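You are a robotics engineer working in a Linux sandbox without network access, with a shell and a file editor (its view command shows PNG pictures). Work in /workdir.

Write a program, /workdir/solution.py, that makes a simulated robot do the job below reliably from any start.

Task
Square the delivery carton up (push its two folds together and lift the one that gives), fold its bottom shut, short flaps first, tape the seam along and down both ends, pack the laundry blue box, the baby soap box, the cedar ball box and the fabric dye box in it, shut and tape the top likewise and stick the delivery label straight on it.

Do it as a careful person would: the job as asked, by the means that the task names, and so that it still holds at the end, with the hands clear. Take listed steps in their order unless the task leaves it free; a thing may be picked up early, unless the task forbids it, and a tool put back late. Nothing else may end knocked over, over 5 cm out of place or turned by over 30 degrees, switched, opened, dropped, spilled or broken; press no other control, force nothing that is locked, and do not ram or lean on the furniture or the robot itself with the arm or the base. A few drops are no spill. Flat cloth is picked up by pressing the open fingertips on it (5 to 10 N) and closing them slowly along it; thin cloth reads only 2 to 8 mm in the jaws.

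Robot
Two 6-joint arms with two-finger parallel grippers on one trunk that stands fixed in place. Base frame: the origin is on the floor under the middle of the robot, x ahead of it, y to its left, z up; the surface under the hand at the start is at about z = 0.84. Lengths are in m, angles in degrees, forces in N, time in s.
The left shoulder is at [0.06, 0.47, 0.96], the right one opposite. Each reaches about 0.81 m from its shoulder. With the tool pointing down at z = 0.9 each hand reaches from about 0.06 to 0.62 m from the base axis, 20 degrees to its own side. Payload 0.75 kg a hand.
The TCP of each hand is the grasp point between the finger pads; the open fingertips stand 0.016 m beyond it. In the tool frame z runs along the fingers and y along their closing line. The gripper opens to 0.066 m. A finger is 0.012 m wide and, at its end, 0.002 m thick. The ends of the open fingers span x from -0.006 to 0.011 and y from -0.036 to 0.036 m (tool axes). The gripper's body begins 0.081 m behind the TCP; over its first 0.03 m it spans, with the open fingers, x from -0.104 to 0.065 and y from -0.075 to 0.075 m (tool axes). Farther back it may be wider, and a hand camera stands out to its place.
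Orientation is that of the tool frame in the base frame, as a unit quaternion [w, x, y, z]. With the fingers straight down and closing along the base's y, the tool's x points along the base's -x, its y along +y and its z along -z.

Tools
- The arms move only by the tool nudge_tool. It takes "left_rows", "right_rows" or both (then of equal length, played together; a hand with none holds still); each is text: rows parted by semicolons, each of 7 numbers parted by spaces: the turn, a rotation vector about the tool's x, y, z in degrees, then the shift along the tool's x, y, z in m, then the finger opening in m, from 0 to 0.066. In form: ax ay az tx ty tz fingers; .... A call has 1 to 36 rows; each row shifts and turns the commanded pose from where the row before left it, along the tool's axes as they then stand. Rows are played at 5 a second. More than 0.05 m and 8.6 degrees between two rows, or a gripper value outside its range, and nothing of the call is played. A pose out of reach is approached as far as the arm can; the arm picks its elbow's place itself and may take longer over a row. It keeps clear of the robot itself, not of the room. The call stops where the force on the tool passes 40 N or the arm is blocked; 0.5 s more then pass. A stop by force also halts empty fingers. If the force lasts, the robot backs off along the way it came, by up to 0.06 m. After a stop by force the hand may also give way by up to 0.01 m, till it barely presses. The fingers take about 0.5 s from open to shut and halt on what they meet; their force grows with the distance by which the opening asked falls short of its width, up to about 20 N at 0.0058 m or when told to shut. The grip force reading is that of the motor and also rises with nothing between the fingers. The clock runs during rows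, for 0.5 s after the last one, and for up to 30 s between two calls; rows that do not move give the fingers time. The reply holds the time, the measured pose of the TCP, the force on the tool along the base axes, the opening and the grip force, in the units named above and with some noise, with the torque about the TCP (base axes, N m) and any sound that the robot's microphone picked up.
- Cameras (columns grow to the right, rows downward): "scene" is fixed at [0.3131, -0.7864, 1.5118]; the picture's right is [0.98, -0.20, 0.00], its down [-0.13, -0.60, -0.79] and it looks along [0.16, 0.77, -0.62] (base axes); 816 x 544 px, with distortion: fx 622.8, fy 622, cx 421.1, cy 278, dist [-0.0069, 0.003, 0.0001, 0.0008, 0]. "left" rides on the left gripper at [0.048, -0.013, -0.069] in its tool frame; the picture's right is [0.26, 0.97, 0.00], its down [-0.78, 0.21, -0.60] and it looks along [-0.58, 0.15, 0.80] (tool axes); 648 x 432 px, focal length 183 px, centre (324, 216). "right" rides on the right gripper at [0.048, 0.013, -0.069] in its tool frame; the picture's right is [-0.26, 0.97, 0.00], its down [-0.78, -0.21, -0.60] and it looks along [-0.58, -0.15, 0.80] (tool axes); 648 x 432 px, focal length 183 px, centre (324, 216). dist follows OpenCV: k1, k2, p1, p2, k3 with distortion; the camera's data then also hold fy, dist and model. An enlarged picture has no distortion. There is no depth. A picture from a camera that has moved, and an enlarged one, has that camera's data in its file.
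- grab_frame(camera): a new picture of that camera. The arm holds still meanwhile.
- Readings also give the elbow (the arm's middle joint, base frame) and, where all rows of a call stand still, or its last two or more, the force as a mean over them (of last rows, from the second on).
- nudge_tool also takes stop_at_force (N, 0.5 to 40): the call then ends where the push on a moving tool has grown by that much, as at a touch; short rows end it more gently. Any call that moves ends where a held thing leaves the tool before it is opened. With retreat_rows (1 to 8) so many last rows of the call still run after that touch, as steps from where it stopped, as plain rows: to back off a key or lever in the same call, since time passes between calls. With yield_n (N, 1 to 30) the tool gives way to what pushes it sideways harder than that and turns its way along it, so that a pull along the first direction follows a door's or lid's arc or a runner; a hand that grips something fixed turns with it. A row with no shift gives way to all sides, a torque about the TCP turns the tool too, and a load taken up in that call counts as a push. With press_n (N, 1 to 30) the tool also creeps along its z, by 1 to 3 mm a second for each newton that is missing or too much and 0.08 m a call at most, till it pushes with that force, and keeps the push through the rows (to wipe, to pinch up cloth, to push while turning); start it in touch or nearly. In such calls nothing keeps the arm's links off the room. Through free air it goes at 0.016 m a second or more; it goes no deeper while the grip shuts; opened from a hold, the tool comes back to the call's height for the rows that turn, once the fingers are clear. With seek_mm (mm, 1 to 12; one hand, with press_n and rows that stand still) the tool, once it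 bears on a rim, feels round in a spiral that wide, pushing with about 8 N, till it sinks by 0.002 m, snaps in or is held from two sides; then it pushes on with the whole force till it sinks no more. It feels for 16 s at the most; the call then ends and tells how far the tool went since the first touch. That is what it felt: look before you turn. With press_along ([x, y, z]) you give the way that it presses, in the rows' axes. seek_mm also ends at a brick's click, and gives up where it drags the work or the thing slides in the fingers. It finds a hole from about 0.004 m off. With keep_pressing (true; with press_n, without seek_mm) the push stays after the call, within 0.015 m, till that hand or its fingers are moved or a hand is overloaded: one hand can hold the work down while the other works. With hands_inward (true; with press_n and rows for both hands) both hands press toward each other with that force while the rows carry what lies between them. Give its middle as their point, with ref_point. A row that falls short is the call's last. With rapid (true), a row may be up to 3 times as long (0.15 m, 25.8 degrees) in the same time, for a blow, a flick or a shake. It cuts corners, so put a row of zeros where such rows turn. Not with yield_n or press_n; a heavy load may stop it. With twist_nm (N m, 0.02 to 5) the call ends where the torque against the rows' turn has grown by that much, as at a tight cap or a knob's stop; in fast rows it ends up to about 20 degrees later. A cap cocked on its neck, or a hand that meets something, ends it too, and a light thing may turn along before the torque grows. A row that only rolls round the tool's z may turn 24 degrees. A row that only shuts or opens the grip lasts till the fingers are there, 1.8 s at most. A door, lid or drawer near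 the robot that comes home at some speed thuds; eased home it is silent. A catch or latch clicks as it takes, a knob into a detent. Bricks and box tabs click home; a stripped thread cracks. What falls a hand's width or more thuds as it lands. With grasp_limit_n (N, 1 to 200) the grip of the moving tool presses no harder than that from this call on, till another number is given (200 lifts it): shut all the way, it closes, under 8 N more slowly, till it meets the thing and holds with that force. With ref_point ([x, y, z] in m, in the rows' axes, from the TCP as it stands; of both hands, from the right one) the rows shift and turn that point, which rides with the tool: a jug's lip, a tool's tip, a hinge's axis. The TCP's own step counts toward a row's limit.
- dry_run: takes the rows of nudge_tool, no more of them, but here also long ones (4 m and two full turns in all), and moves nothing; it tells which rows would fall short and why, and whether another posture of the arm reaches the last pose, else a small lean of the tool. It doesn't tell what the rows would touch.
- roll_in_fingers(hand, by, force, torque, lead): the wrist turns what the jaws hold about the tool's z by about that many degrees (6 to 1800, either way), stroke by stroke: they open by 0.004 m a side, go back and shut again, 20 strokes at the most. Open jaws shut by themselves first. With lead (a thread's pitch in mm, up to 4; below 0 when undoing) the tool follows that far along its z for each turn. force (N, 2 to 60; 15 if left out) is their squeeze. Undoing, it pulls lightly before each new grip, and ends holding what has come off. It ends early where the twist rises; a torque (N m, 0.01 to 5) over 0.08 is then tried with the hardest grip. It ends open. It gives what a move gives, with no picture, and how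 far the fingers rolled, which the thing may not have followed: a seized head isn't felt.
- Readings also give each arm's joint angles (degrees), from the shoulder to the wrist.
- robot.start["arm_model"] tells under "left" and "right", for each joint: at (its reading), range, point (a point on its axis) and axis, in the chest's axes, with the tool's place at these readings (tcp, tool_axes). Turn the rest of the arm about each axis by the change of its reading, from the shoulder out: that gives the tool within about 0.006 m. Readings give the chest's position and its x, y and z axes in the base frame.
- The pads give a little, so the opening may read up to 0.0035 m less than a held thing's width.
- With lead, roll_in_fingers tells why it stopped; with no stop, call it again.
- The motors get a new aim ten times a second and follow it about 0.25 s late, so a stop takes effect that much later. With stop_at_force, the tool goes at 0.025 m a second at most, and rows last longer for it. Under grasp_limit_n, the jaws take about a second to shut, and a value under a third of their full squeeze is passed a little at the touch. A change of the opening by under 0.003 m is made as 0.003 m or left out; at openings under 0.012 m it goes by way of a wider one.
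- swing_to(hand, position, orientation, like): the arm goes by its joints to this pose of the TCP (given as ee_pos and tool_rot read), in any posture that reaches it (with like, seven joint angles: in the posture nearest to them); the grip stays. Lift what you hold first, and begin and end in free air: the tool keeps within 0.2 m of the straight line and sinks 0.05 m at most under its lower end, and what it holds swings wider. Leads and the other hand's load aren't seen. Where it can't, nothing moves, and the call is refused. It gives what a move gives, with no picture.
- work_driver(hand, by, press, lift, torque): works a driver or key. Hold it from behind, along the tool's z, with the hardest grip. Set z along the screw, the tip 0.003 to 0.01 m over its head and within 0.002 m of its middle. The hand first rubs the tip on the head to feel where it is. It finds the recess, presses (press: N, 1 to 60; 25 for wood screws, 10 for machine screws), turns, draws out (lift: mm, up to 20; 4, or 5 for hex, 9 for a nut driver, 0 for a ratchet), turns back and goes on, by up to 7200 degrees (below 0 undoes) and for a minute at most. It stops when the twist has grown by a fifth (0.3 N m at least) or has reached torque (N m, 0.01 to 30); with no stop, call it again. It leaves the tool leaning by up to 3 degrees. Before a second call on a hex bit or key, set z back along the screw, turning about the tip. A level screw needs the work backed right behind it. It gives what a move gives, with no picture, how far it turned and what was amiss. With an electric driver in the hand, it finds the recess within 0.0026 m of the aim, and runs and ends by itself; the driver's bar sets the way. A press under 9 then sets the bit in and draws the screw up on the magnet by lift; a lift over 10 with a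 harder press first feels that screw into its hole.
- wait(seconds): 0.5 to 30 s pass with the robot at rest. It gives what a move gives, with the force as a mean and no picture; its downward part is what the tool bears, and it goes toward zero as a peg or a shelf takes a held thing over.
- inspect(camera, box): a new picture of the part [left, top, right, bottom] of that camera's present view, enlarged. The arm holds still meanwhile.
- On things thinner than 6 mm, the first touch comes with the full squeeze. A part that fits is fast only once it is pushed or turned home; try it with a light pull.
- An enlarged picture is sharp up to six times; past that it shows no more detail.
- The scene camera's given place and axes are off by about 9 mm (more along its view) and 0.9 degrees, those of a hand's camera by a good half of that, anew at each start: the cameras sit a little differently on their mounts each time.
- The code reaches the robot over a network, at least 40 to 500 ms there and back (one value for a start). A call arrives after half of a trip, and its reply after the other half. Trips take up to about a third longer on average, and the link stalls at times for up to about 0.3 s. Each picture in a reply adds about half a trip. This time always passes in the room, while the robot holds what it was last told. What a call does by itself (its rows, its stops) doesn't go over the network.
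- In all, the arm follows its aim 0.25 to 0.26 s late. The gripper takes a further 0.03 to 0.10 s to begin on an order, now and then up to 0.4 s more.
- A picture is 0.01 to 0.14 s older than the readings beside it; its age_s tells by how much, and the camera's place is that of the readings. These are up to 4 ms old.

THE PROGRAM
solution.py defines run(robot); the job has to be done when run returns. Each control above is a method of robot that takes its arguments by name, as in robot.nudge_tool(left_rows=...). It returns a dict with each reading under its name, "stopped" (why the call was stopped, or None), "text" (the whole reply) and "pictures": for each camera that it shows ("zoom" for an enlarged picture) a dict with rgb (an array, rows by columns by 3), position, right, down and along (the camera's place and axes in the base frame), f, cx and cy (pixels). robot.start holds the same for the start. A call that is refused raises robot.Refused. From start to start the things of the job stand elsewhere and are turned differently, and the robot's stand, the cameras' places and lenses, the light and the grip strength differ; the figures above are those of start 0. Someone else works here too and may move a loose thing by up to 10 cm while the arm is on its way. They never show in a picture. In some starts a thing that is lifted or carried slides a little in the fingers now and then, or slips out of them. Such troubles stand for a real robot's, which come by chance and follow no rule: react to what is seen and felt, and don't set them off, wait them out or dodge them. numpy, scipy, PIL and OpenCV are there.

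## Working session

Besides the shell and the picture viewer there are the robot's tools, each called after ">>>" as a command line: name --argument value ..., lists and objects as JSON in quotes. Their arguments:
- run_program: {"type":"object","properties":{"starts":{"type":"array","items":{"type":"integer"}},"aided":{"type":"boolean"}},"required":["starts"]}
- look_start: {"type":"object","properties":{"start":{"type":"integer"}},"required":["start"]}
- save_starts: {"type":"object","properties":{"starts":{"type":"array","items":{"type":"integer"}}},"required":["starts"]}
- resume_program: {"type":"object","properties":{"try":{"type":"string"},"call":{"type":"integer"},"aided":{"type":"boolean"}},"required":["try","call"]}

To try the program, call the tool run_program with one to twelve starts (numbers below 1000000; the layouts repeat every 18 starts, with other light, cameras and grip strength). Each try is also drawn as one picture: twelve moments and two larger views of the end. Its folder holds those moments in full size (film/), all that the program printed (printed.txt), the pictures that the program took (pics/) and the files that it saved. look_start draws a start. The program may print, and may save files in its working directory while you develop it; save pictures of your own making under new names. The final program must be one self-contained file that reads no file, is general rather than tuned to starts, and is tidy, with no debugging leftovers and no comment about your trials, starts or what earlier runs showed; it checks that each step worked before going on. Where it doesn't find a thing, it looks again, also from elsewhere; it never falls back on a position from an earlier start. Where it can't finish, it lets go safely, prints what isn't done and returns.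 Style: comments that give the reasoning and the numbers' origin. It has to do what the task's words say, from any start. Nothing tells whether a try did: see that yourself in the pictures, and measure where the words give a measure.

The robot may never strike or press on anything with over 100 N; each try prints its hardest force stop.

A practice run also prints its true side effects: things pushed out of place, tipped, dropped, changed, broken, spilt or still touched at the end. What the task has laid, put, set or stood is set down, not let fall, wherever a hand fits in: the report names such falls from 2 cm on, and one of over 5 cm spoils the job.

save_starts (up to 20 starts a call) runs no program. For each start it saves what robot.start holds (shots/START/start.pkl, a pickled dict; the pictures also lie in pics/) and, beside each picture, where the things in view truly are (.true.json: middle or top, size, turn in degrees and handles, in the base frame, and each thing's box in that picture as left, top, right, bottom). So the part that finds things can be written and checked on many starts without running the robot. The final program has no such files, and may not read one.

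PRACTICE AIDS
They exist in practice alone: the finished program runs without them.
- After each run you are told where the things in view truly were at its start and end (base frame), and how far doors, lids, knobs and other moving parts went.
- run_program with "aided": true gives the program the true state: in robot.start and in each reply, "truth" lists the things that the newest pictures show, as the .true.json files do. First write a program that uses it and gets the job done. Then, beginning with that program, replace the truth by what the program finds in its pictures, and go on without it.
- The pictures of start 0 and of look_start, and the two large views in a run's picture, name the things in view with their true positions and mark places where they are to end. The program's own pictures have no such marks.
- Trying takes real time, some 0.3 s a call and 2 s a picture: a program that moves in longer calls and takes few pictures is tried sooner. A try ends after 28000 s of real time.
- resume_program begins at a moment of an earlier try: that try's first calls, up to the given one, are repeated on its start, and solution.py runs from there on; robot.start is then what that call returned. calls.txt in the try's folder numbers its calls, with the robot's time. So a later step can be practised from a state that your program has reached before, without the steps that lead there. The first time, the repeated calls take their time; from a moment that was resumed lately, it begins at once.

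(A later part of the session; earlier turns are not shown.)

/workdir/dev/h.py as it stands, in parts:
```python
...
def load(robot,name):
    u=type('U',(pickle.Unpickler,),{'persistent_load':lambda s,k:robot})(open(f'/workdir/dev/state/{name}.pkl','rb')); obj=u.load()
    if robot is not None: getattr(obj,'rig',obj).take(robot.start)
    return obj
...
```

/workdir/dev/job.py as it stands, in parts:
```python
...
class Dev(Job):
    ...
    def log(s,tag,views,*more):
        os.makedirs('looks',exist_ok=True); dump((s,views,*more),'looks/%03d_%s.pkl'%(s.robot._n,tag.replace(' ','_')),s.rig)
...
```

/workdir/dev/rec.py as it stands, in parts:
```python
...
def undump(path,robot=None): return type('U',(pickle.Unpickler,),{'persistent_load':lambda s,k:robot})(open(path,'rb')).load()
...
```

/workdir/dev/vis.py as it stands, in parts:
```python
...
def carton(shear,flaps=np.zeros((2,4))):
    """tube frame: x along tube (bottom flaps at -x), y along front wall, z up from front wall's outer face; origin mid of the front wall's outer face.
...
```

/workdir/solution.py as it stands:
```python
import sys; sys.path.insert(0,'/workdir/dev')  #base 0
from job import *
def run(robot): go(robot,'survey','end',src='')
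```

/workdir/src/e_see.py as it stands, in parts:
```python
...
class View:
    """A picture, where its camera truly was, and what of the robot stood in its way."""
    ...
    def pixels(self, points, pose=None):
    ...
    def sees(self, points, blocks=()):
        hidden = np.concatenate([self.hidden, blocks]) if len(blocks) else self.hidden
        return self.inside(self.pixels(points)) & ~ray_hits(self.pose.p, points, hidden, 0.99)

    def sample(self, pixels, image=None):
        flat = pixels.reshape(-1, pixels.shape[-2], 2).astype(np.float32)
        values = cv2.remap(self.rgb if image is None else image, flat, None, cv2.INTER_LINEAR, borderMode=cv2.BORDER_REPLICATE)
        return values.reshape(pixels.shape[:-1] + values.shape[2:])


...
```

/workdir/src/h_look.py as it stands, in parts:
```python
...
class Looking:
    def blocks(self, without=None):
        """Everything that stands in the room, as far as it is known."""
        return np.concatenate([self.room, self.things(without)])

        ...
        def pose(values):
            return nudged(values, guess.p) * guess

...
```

View /tmp/m.png

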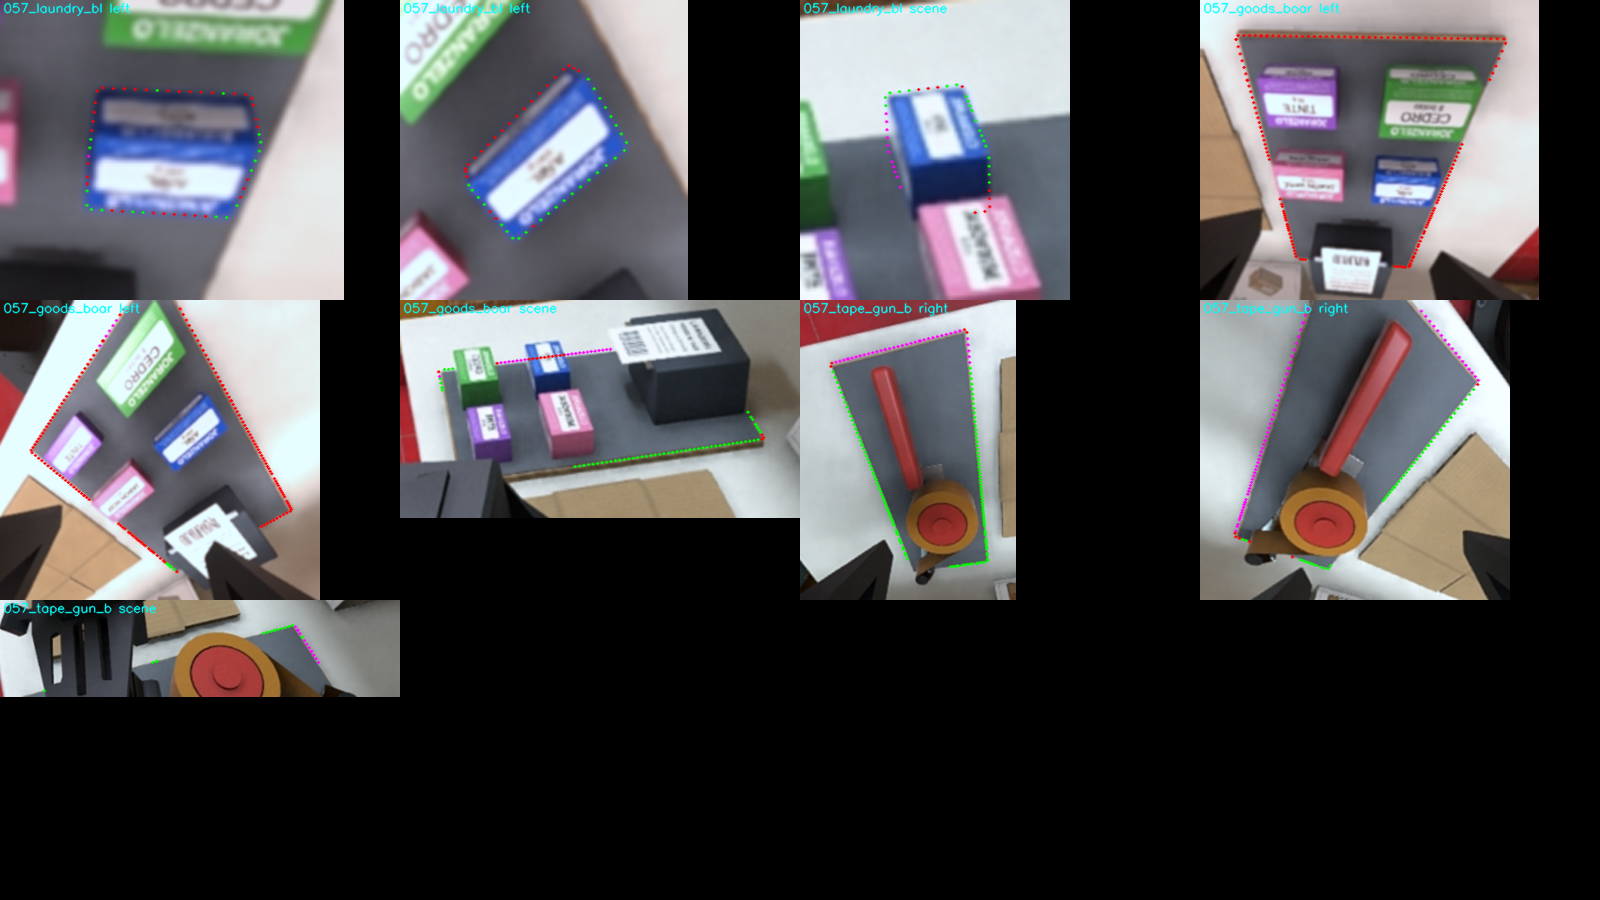

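```bash
cd /workdir; cat src/f_calibrate.py; cat > dev/tints.py <<'E'
from job import *
for f in sorted(sum([glob.glob(f'/workdir/runs/{a}*/looks/*_cal.pkl') for a in sys.argv[1:]],[])):
    j,V=undump(f)[:2]; B=j.carton.blocks(); c=j.carton.pose.p; lo,hi=B.min((0,1)),B.max((0,1))
    card=np.array([(x,y,TABLE+.012) for x in np.linspace(lo[0]+.02,hi[0]-.02,8) for y in np.linspace(lo[1]+.02,hi[1]-.02,10)])
    tab=np.array([(hi[0]+d,y,TABLE) for d in (.015,.025) for y in np.linspace(lo[1],hi[1],20)]+[(lo[0]-.015,y,TABLE) for y in np.linspace(lo[1],hi[1],20)])
    o=[]
    for cam in ('left','right','scene'):
        for P in (card,tab):
            rgb=np.concatenate([v.sample(v.pixels(P),v.raw)[v.sees(P)] for v in V if v.camera==cam]); t=rgb*j.rig.tints[cam]
            L=np.log(t+4); o.append('%s %3d%% %3d %+.2f %+.2f'%(cam[0] if P is card else '',100*(rgb.max(1)>245).mean(),np.median(rgb[:,1]),np.median(L[:,0]-L[:,1]),np.median(L[:,2]-L[:,1])))
        o.append('(%+.2f %+.2f)|'%tuple(np.log(j.rig.tints[cam])[::2]))
    print(f[14:25].replace('start',''),*o)
E
cd dev; python3 tints.py 110 111 112
```

```text
from e_see import *
# ---------------------------------------------------------------- calibration


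def on_table(values, height=TABLE):
    return Pose((values[0], values[1], height), rot_z(values[2]))


def flat_blocks(values):
    return lying(on_table(values), 2).blocks()


def tint_of(views, place):
    """The gains for red, green and blue that take a camera's cast out, judged by the flat carton at that place."""
    points = place([(x, y, 0.01) for x in np.linspace(-0.1, 0.1, 9) for y in np.linspace(-0.23, 0.08, 13)])
    found = np.log(np.concatenate([view.sample(view.pixels(points), view.raw)[view.sees(points)] for view in views]) + 4)
    cast = np.median(found - found[:, 1:2], 0) - CARD_TINT if len(found) > 15 else 0 * X
    return np.exp(-np.clip(cast, -0.1, 0.1))


def calibrate(rig, views, place):
    """Find what the joints' readings lack and how the cameras sit, from the outline of the flat carton.

    `place` is roughly where that lies. Returns it better, and for each view the share of the outline that agrees."""
    # Per arm: the joints' zeros are off by about 2 degrees, the camera by half of the scene camera's stated 9 mm and
    # 0.9 degrees, and the foot by a few millimetres and tenths of a degree.
    spread = np.r_[np.tile([2.0] * 6 + [4.0] * 3 + [0.6] * 3 + [2.5] * 3 + [0.25] * 2, 2), [9.0] * 3, [0.9] * 3, 0.03, 0.03, 5]
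    prior = values = np.r_[np.zeros(40), place]

    def settings(values):
        found = {None: (values[34:40],)}
        for arm, own in zip(rig.arms, (values[:17], values[17:34])):
            found[arm] = own[6:12], own[:6], nudged(np.r_[own[12:], 0], arm.shoulder) * arm.drawn
        return found

    def adopt(values):
        rig.mount = values[34:40]
        for arm in rig.arms:
            arm.mount, arm.error, arm.base = settings(values)[arm]
        for camera in rig.tints:
            rig.tints[camera] = tint_of([view for view in views if view.camera == camera], on_table(values[40:]))
        for view in views:
            view.update()

    adopt(values)
    for reach in (None, 20, 10, 5, 3):
        blocks, outlines = flat_blocks(values[40:]), []
        for view in views:
            # At first a camera may be off by so much that the outline has to be searched for.
            seen = blocks if reach else sweep_for([view], blocks, ['card'], 0.064, (-8, -4, 0, 4, 8))[0](blocks)
            outlines.append(Outline(view, seen, step=0.012).match(['card', 'dark'], reach or 12))

        def misses(values):
            blocks, found = flat_blocks(values[40:]), settings(values)
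            return np.concatenate([line.misses(line.on(blocks), line.view.placed(*found[line.view.arm]))
                                   for line in outlines])

        values = solve(misses, values, spread, prior, max(0.5, (reach or 36) / 6), 3)[0]
        adopt(values)
    blocks = flat_blocks(values[40:])
    return values[40:], [(np.abs(line.misses(line.on(blocks))) < 1.3).sum() / max(len(line.at), 25) for line in outlines]


def calibration_postures(arm, target, blocks, count=9):
    """Postures as unlike each other as can be from which the hand's camera sees the target, in a handy order."""
    random, found = np.random.default_rng(0), []
    for _ in range(8000):
        R = aim(random.uniform(-130, 130), random.uniform(10, 100), random.choice([0, 0, 90, -90, 180]) + random.uniform(-30, 30))
        # A camera has a free view along the fingers and a little toward the camera block.
        sight = R @ unit(vec(-0.3, 0, 1) + random.uniform(-0.25, 0.25, 3))
        pose = Pose(target - sight * random.uniform(0.17, 0.4), R)
        if (len(found) < 200 and sight[2] < -0.5 and TABLE + 0.15 < pose.p[2] < TABLE + 0.33
                and arm.stretch(pose) < REACH - 0.01):
            found += [q for q in arm.postures(pose, 20) if 15 < q[4] < 100 and abs(q[3]) < 120
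                      and gap_to(arm, q, blocks) > 0.04]
    if len(found) < 2 * count:
        raise Trouble(f'the {arm.name} hand cannot get a view of the carton')
    scaled = np.array(found) * vec(2, 2, 2, 0.7, 1, 0.7)
    apart = np.linalg.norm(scaled[:, None] - scaled, axis=2)
    chosen = [0]
    while len(chosen) < count:
        chosen.append(apart[:, chosen].min(1).argmax())
    way = [arm.q]
    while chosen:
        chosen.sort(key=lambda index: -np.abs(found[index] - way[-1]).max())
        way.append(found[chosen.pop()])
    return way[1:]
110_0/ l   0% 155 +0.12 -0.24   34% 238 -0.03 -0.00 (+0.00 +0.00)| r   0% 133 +0.12 -0.24    0% 203 -0.04 +0.01 (+0.01 +0.01)| s   0% 123 +0.12 -0.24    0% 191 -0.04 +0.01 (+0.02 -0.01)|
110_1/ l   0% 151 +0.12 -0.24   35% 234 -0.03 -0.02 (-0.00 -0.04)| r   0% 157 +0.12 -0.24   57% 245 -0.01 -0.02 (-0.00 -0.02)| s   0% 138 +0.12 -0.24    7% 220 -0.04 +0.00 (+0.00 -0.01)|
110_14 l   0% 145 +0.13 -0.24    5% 215 -0.03 -0.00 (-0.03 -0.01)| r   0% 188 +0.12 -0.24   83% 254 -0.01 +0.01 (-0.01 +0.01)| s   0% 142 +0.13 -0.24    8% 222 -0.04 +0.01 (-0.08 +0.03)|
110_2/ l   0% 164 +0.12 -0.24   61% 252 -0.01 +0.02 (-0.00 +0.03)| r   0% 155 +0.12 -0.24   36% 238 -0.03 +0.01 (-0.04 +0.06)| s   0% 134 +0.13 -0.24    0% 215 -0.04 +0.02 (-0.07 +0.07)|
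110_3/ l   0% 170 +0.12 -0.24   70% 254 +0.00 -0.02 (+0.00 -0.02)| r   0% 139 +0.12 -0.24    5% 211 -0.03 -0.00 (-0.00 -0.04)| s   0% 143 +0.12 -0.24    5% 226 -0.04 +0.01 (+0.02 -0.00)|
110_4/ l   0% 162 +0.12 -0.24   55% 244 -0.02 -0.03 (+0.03 -0.03)| r   0% 160 +0.12 -0.24   56% 242 -0.02 -0.03 (+0.02 -0.03)| s   0% 137 +0.12 -0.24    0% 216 -0.03 +0.00 (+0.04 -0.02)|
111_6/ l   0% 148 +0.12 -0.24   26% 231 -0.03 +0.00 (-0.03 +0.00)| r   0% 154 +0.12 -0.24   41% 233 -0.02 -0.01 (+0.01 -0.02)| s   0% 122 +0.12 -0.24    0% 198 -0.06 +0.02 (+0.00 +0.01)|
111_7/ l   0% 162 +0.12 -0.24   39% 237 -0.02 +0.02 (-0.00 +0.06)| r   0% 141 +0.13 -0.24    8% 215 -0.03 +0.02 (-0.05 +0.07)| s   0% 148 +0.12 -0.24   15% 236 -0.04 +0.02 (-0.01 +0.06)|
111_8/ l   0% 148 +0.13 -0.24   38% 236 -0.03 +0.00 (+0.01 -0.00)| r   0% 128 +0.12 -0.24    0% 205 -0.04 +0.01 (-0.01 +0.01)| s   0% 128 +0.12 -0.24    8% 207 -0.05 +0.01 (+0.00 -0.01)|
112_10 l   0% 144 +0.12 -0.24    6% 226 -0.03 +0.01 (-0.00 +0.05)| r   0% 161 +0.12 -0.24   57% 251 -0.01 +0.02 (+0.01 +0.04)| s   0% 147 +0.12 -0.24    0% 234 -0.04 +0.02 (+0.01 +0.05)|
112_11 l   0% 159 +0.12 -0.24   47% 241 -0.02 -0.00 (-0.02 +0.00)| r   0% 157 +0.12 -0.24   56% 242 -0.03 -0.01 (+0.02 -0.02)| s   0% 161 +0.13 -0.24  100% 254 -0.03 +0.00 (+0.01 +0.01)|
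112_12 l   0% 155 +0.12 -0.24   27% 237 -0.02 +0.01 (+0.01 +0.03)| r   0% 144 +0.12 -0.24   10% 221 -0.02 +0.01 (+0.03 +0.02)| s   0% 152 +0.12 -0.24   27% 238 -0.03 +0.01 (+0.01 +0.02)|
112_13 l   0% 168 +0.12 -0.24   66% 247 -0.01 -0.05 (+0.00 -0.05)| r   0% 168 +0.12 -0.24   67% 248 -0.00 -0.07 (+0.02 -0.07)| s   0% 171 +0.12 -0.24  100% 254 -0.00 -0.07 (+0.04 -0.07)|
112_15 l   0% 145 +0.13 -0.24   20% 224 -0.02 -0.03 (-0.02 -0.04)| r   0% 168 +0.12 -0.24   60% 247 -0.00 -0.05 (-0.00 -0.05)| s   0% 158 +0.12 -0.24  100% 241 -0.02 -0.03 (+0.04 -0.07)|
112_16 l   0% 151 +0.12 -0.24   37% 234 -0.03 +0.01 (+0.02 -0.01)| r   0% 140 +0.12 -0.24    2% 222 -0.04 +0.01 (-0.02 +0.04)| s   0% 127 +0.12 -0.24    0% 198 -0.04 +0.02 (-0.04 +0.05)|
112_22 l   0% 148 +0.13 -0.24   16% 223 -0.04 +0.02 (-0.08 +0.07)| r   0% 138 +0.13 -0.24    1% 211 -0.04 +0.02 (-0.07 +0.08)| s   0% 143 +0.13 -0.24    0% 228 -0.05 +0.02 (-0.05 +0.06)|
112_9/ l   3% 162 +0.21 -0.24   90% 248 -0.07 +0.01 (-0.10 +0.09)| r   0% 144 +0.12 -0.24    7% 222 -0.04 +0.01 (-0.03 +0.02)| s   0% 141 +0.12 -0.24    0% 221 -0.04 +0.01 (-0.00 +0.01)|
```

```bash
cd /workdir; ls shots | wc -l; ls shots/9 shots/9/pics; cat > dev/casts.py <<'E'
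from job import *
import json
out=[]
for d in sorted(glob.glob('/workdir/shots/*'),key=lambda d:int(d.split('/')[-1])):
    S=pickle.load(open(d+'/start.pkl','rb')); rig=Rig(type('r',(),{'start':S})())
    T=sum([json.load(open(f)) if isinstance(json.load(open(f)),list) else json.load(open(f)).get('things',[]) for f in glob.glob(d+'/pics/*.true.json')],[])
    t=[x for x in T if x['name']=='delivery carton left wall']
    if not t: print(d,'none'); continue
    c=vec(*(t[0].get('centre') or t[0].get('middle')))
    P=np.array([(c[0]+x,c[1]+y,.852) for x in np.linspace(-.09,.09,9) for y in np.linspace(-.26,.04,13)]); o=[]
    for cam in ('left','right','scene'):
        v=View(S['pictures'][cam],rig,cam); rgb=v.sample(v.pixels(P),v.raw)[v.sees(P)]
        if len(rgb)>15: L=np.log(rgb+4); o.append([*(np.median(L-L[:,1:2],0)-CARD_TINT)[::2],np.median(rgb[:,1])])
        else: o.append([np.nan]*3)
    out.append(o)
    if np.nanmax(np.abs(np.array(o)[:,:2]))>.075: print(d[15:],np.round(o,2).tolist())
A=np.array(out); print(np.nanstd(A,0).round(3),np.nanmin(A,0).round(2),np.nanmax(A,0).round(2))
E
cd dev; python3 casts.py
```

```text
36
shots/9:
pics
start.pkl

shots/9/pics:
000_left.json
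000_left.png
000_left.true.json
000_right.json
000_right.png
000_right.true.json
000_scene.json
000_scene.png
000_scene.true.json
2 [[0.0, -0.05, 133.66], [0.03, -0.08, 150.08], [0.07, -0.07, 130.4]]
7 [[0.0, -0.08, 148.71], [0.05, -0.08, 127.76], [0.01, -0.07, 143.59]]
14 [[nan, nan, nan], [0.02, -0.02, 148.13], [0.09, -0.04, 134.04]]
22 [[nan, nan, nan], [0.06, -0.09, 135.56], [0.06, -0.06, 136.34]]
24 [[0.03, -0.02, 144.17], [-0.02, -0.03, 156.08], [0.08, -0.04, 145.77]]
27 [[nan, nan, nan], [0.09, -0.08, 120.85], [0.02, -0.03, 123.3]]
31 [[0.04, -0.05, 132.41], [0.03, -0.03, 109.33], [0.08, -0.06, 147.18]]
33 [[0.02, -0.08, 165.19], [-0.0, -0.03, 110.93], [0.01, -0.03, 155.52]]
[[ 0.015  0.034 15.633]
 [ 0.029  0.033 15.308]
 [ 0.037  0.031 14.209]] [[ -0.02  -0.08 113.32]
 [ -0.06  -0.09 107.18]
 [ -0.05  -0.07 115.35]] [[  0.04   0.04 165.19]
 [  0.09   0.05 162.39]
 [  0.09   0.07 173.95]]
```

```bash
cd /workdir; wc -l src/*.py; ls dev; cat dev/drv.py | head -80
```

```text
   176 src/a_geom.py
   352 src/b_arm.py
   116 src/c_things.py
    77 src/d_ways.py
   212 src/e_see.py
    87 src/f_calibrate.py
   277 src/h_look.py
   105 src/l_square.py
   147 src/m_close.py
   311 src/n_tape.py
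    81 src/o_turn.py
   198 src/p_pack.py
    77 src/q_label.py
   147 src/z_job.py
  2363 total
__pycache__
aid.py
cal1.py
cal2.py
cal3.py
cal4.py
cal5.py
cal6.py
cal7.py
casts.py
drv.py
dry.py
ed.py
exp_lip.py
fast.py
gh.py
h.py
job.py
kin.py
lib.py
lid.py
mont.py
obs.pkl
p.sh
rec.py
rect.py
search1.py
search2.py
search3.py
show.py
state
sum.py
sysid.py
t1.py
tapes.py
tints.py
tp.py
tr.py
tv.py
two.py
tx.py
vis.py
"""python3 dev/drv.py STEP [LAST] [RUN] [k=v...]: writes solution.py that resumes before STEP of the newest run that has it; prints the resume arguments"""
import sys,glob,os,re
A=[a for a in sys.argv[1:] if '=' not in a]; kw=''.join(', '+a for a in sys.argv[1:] if '=' in a)
step=A[0]; last=next((a for a in A[1:] if not a[0].isdigit()),'end'); run=next((a for a in A[1:] if a[0].isdigit()),'')
src=''
if step!='survey':
    d=os.path.dirname(sorted(glob.glob(f'/workdir/runs/{run}*/before_{step}.pkl'))[-1]); src=os.path.basename(d)
    txt=open(d+('/log.txt' if os.path.exists(d+'/log.txt') else '/printed.txt')).read(); m=re.search(rf'== {step} call (\d+)',txt) or re.search(r'== finished call (\d+)',txt); ref=txt[:m.start()].count('refused')
    base=re.search(r'#base (\d+)',open(d+'/solution.py').read()); n=int(m[1])-1-ref+(int(base[1]) if base else 0)
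    print(f'resume try={src} call={n}')
else: n=0
open('/workdir/solution.py','w').write(f"import sys; sys.path.insert(0,'/workdir/dev')  #base {n}\nfrom job import *\ndef run(robot): go(robot,{step!r},{last!r},src={src!r}{kw})\n")
```

```bash
cd /workdir; cat src/e_see.py
```

```text
from d_ways import *
# ---------------------------------------------------------------- pictures

# Colours as log(red/green) and log(blue/green), measured in pictures: the ends of the stretch that each takes up from
# light to shade, and how far it scatters. Then its least and most brightness; the table's white reads 180 to 255.
COLOURS = {
    'card': ((0.11, -0.22), (0.2, -0.33), 0.085, 22, 240),
    'tan': ((0.12, -0.25), (0.12, -0.25), 0.14, 60, 240),  # card, before a camera's cast is known
    'tape': ((0.29, -0.47), (0.43, -0.95), 0.12, 20, 240),
    'red': ((0.55, 0.02), (1.25, -0.12), 0.17, 20, 240),
    'blue': ((-0.33, 0.45), (-0.9, 0.85), 0.17, 20, 240),
    'pink': ((0.22, 0.16), (0.7, 0.42), 0.1, 30, 255),
    'green': ((-0.3, -0.25), (-0.8, -0.8), 0.15, 20, 240),
    'purple': ((0.17, 0.38), (0.45, 0.85), 0.12, 20, 255),
    'grey': ((-0.1, 0.09), (-0.12, 0.13), 0.075, 40, 150),
    'white': ((-0.02, 0.01), (-0.02, 0.02), 0.09, 140, 300),
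    'dark': ((0, 0), (0, 0), 1.0, 1, 70),
}
CARD_TINT = vec(0.125, 0, -0.24)  # how card reads in a camera without a cast


def likeness(rgb, names):
    """From 0 to 1: how much colours look like one of those named."""
    log = np.log(rgb + 4)
    chroma, bright = log[..., ::2] - log[..., 1:2], rgb.mean(-1)
    best = 0
    for name in names:
        start, end, scatter, darkest, brightest = COLOURS[name]
        way = vec(*end) - start
        off = chroma - start
        off = off - np.clip(off @ way / (way @ way + 1e-9), 0, 1)[..., None] * way
        lit = np.clip((bright / darkest - 0.8) / 0.3, 0, 1) * np.clip((1.1 - bright / brightest) / 0.2, 0, 1)
        best = np.maximum(best, lit / (1 + ((off * off).sum(-1) / scatter ** 2) ** 2))
    return best


def nudged(change, about):
    """The small motion given as a shift in mm and a turn in degrees about a point."""
    return Pose(change[:3] / 1000).turned(change[3:], about + change[:3] / 1000) if change.any() else Pose()


class View:
    """A picture, where its camera truly was, and what of the robot stood in its way."""

    def __init__(self, picture, rig, camera):
        self.camera, self.arm = camera, {arm.name: arm for arm in rig.arms}.get(camera)
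        self.rig, self.states = rig, {arm: (arm.read, arm.opening) for arm in rig.arms}
        self.told = Pose(picture['position'], np.column_stack([picture[key] for key in ('right', 'down', 'along')]))
        if self.arm:
            self.told = self.arm.forward(self.arm.read, self.arm.drawn).inv() * self.told
        self.focal = vec(picture['f'], picture.get('fy', picture['f']))
        self.centre, self.lens = vec(picture['cx'], picture['cy']) - 0.5, picture.get('dist')
        self.raw = cv2.GaussianBlur(picture['rgb'].astype(np.float32), (0, 0), 0.7)
        self.size = vec(*self.raw.shape[1::-1])
        self.update()

    def placed(self, mount, error=None, base=None):
        """The camera's pose, if it sits off by `mount`, its arm's readings lack `error` and the arm stands at `base`."""
        pose = nudged(mount, self.told.p) * self.told
        return self.arm.forward(self.states[self.arm][0] + error, base) * pose if self.arm else pose

    def update(self):
        """Work out colours, pose and hidden parts from the calibration as it now stands."""
        self.rgb = self.raw * np.float32(self.rig.tints[self.camera])
        self.pose = self.placed(self.arm.mount, self.arm.error) if self.arm else self.placed(self.rig.mount)
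        self.hidden = np.concatenate([arm.solid(read + arm.error, opening)[-6 if arm is self.arm else 0:]
                                      for arm, (read, opening) in self.states.items()])

    def pixels(self, points, pose=None):
        pose = pose or self.pose
        seen = (points - pose.p) @ pose.R
        flat = seen[..., :2] / np.maximum(seen[..., 2:], 1e-3)
        if self.lens is not None:
            (k1, k2, p1, p2, k3), r = self.lens, np.minimum((flat * flat).sum(-1, keepdims=True), 2)
            flat = flat * (1 + r * (k1 + r * (k2 + r * k3)) + 2 * (flat @ vec(p2, p1))[..., None]) + r * vec(p2, p1)
        return self.centre + self.focal * flat

    def inside(self, pixels):
        return ((pixels > 3) & (pixels < self.size - 4)).all(-1)

    def sees(self, points, blocks=()):
        hidden = np.concatenate([self.hidden, blocks]) if len(blocks) else self.hidden
        return self.inside(self.pixels(points)) & ~ray_hits(self.pose.p, points, hidden, 0.99)

    def sample(self, pixels, image=None):
        flat = pixels.reshape(-1, pixels.shape[-2], 2).astype(np.float32)
        values = cv2.remap(self.rgb if image is None else image, flat, None, cv2.INTER_LINEAR, borderMode=cv2.BORDER_REPLICATE)
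        return values.reshape(pixels.shape[:-1] + values.shape[2:])


class Outline:
    """Points along the outline of some blocks as a camera sees it, each with the way out of it in the picture."""

    def __init__(self, view, blocks, others=(), step=0.008):
        ends = np.array([(8 * i + a, 8 * i + b) for i in range(len(blocks)) for a, b in EDGES])
        corners = blocks.reshape(-1, 3)
        counts = (np.linalg.norm(corners[ends[:, 0]] - corners[ends[:, 1]], axis=1) / step + 0.3).astype(int)
        self.ends = np.repeat(ends, counts, 0)
        self.share = np.concatenate([(np.arange(n) + 0.5) / n for n in counts if n])[:, None]
        points, along = self.on(blocks), corners[self.ends[:, 1]] - corners[self.ends[:, 0]]
        eye = view.pose.p
        out = np.cross(along, points - eye)
        out /= np.linalg.norm(out, axis=1, keepdims=True) + 1e-12
        inward = ray_hits(eye, points + out * 0.0003, blocks)
        keep = inward != ray_hits(eye, points - out * 0.0003, blocks)
        out[inward] *= -1
        keep[keep] = ~ray_hits(eye, (points + out * 0.006)[keep], blocks)
        # Edges that are seen end on, or one behind the other, must not count many times over.
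        first = np.unique(view.pixels(points[keep]) // 2.5, axis=0, return_index=True)[1]
        keep[keep] = np.isin(np.arange(keep.sum()), first)
        self.whole = keep.sum()
        for margin in (-0.003, 0.003):
            keep[keep] = view.sees((points + out * margin)[keep], others)
        self.view, self.ends, self.share, self.points, self.out = view, self.ends[keep], self.share[keep], points[keep], out[keep]
        at = view.pixels(self.points)
        normal = (view.pixels(self.points + along[keep] * 0.001) - at)[:, ::-1] * (1, -1)
        normal /= np.linalg.norm(normal, axis=1, keepdims=True) + 1e-12
        across = ((view.pixels(self.points + self.out * 0.001) - at) * normal).sum(1)
        self.at, self.normal, self.scale = at, normal * np.sign(across)[:, None], np.abs(across) + 1e-3  # px a mm

    def on(self, blocks):
        corners = blocks.reshape(-1, 3)
        return corners[self.ends[:, 0]] * (1 - self.share) + corners[self.ends[:, 1]] * self.share

    def match(self, colours, reach):
        """Look up to `reach` mm across the outline for where the colour ends. Sets `edge` and `found`."""
        if not len(self.at):
            self.edge, self.found = self.at, np.zeros(0, bool)
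            return self
        limit = np.clip(reach * self.scale, 2, 40)[:, None]
        steps = np.arange(-math.ceil(limit.max()) - 4, math.ceil(limit.max()) + 4.1, 0.5)
        line = self.at[:, None] + self.normal[:, None] * steps[:, None]
        rgb = sum(self.view.sample(line + (self.normal[:, ::-1] * (k, -k))[:, None]) for k in (-1.5, 0, 1.5)) / 3
        like = gaussian_filter1d(likeness(rgb, colours), 1.5, axis=1)
        drop = like[:, 4:-12] - like[:, 12:-4]
        best = (drop * (1 - 0.3 * np.abs(steps[8:-8]) / limit) * (np.abs(steps[8:-8]) <= limit)).argmax(1)
        rows = np.arange(len(best))
        # The edge itself is where the colour is halfway between those on either side.
        near = rgb[rows[:, None], best[:, None] + np.arange(3, 14)]
        change = near[:, :2].mean(1) - near[:, -2:].mean(1)
        share = ((near - near[:, -2:].mean(1)[:, None]) * change[:, None]).sum(2) / ((change ** 2).sum(1)[:, None] + 1e-9)
        offset = steps[best + 8] - 2.75 + 0.5 * np.clip(share, 0, 1).sum(1)
        self.edge, self.found = self.at + self.normal * offset[:, None], drop[rows, best] > 0.4
        return self

    def misses(self, points, pose=None):
        """How many pixels the found edges lie outside these points."""
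        return ((self.edge - self.view.pixels(points, pose)) * self.normal).sum(1)[self.found]


def solve(misses, values, spread, prior, tolerance, rounds=4):
    """Least squares that outliers pull little at. `misses` gives pixels; `spread` is how sure the prior is."""
    for _ in range(rounds):
        now = misses(values)
        slopes = np.array([(misses(values + step) - now) * 100 for step in np.diag(spread / 100)]).T
        # Neighbouring points of an outline err alike, so each counts as if it were good to 1.5 px only.
        weight = 1 / (1 + (now / tolerance) ** 2) / max(1.5, tolerance) ** 2
        firmness = slopes.T * weight @ slopes + np.eye(len(values))
        values = values - spread * np.linalg.solve(firmness, slopes.T @ (weight * now) + (values - prior) / spread)
    return values, spread * np.sqrt(np.diag(np.linalg.inv(firmness)))


def fit(views, shape, prior, spread, colours, others=(), reaches=(14, 8, 4, 3), start=None, step=0.008):
    """Find the values for which the blocks `shape(values)` have the outline that the views show.

    Returns them, how sure each is, and the share of the visible outline that lies on an edge of the right colour."""
    count = len(prior)
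    # Each camera may still be a little off: by 1 mm on a hand, and by 2.5 mm over the scene.
    spread = np.r_[spread, np.repeat([0.001 if view.arm else 0.0025 for view in views], 3)]
    prior = np.r_[prior, np.zeros(3 * len(views))]
    values = prior if start is None else np.r_[start, prior[count:]]
    for reach in reaches:
        blocks = shape(values[:count])
        outlines = [Outline(view, blocks, others, step).match(colours, reach) for view in views]

        def misses(values):
            blocks = shape(values[:count])
            return np.concatenate([outline.misses(outline.on(blocks) + shift)
                                   for outline, shift in zip(outlines, values[count:].reshape(-1, 3))])

        values, doubt = solve(misses, values, spread, prior, max(0.6, reach / 6), 3)
    return values[:count], doubt[:count], (np.abs(misses(values)) < 1.3).sum() / max(sum(len(o.at) for o in outlines), 25)


def sweep_for(views, blocks, colours, reach, turns, others=(), step=0.008):
    """For each turn, the motion on the table that brings the blocks' outline best onto their colour; best first."""
    middle = blocks.mean((0, 1))
    line = np.arange(-round(reach / step), round(reach / step) + 1) * step
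    shifts = np.array([(x, y, 0) for x in line for y in line])
    maps = [cv2.GaussianBlur(likeness(view.rgb, colours).astype(np.float32), (0, 0), 1.5) for view in views]
    found = []
    for angle in turns:
        motion, score = Pose().turned(angle * Z, middle), -0.1 * np.linalg.norm(shifts, axis=1)
        for view, image in zip(views, maps):
            outline = Outline(view, motion(blocks), others, step * 2)
            for side in (-1, 1) if len(outline.at) > 3 else ():
                at = view.pixels(outline.points + side * outline.out * step * 0.8 + shifts[:, None])
                score = score - side * (view.sample(at, image) * view.inside(at)).sum(1) / outline.whole
        found.append((score.max(), motion + shifts[score.argmax()]))
    return [motion for _, motion in sorted(found, key=lambda pair: -pair[0])]


def spot(views, colours, corner, far_corner, height, size):
    """Where, at that height between two corners, a patch of about that size has most of the colours."""
    xs, ys = (np.arange(a, b, 0.008) for a, b in zip(corner, far_corner))
    points = np.array([(x, y, height) for x in xs for y in ys])
    total, count = 0, 1.0
    for view in views:
        seen = view.sees(points)
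        total, count = total + seen * likeness(view.sample(view.pixels(points)), colours), count + seen
    score = cv2.blur((total / count).reshape(len(xs), len(ys)), (round(size / 0.008),) * 2)
    return points[score.argmax()]
```

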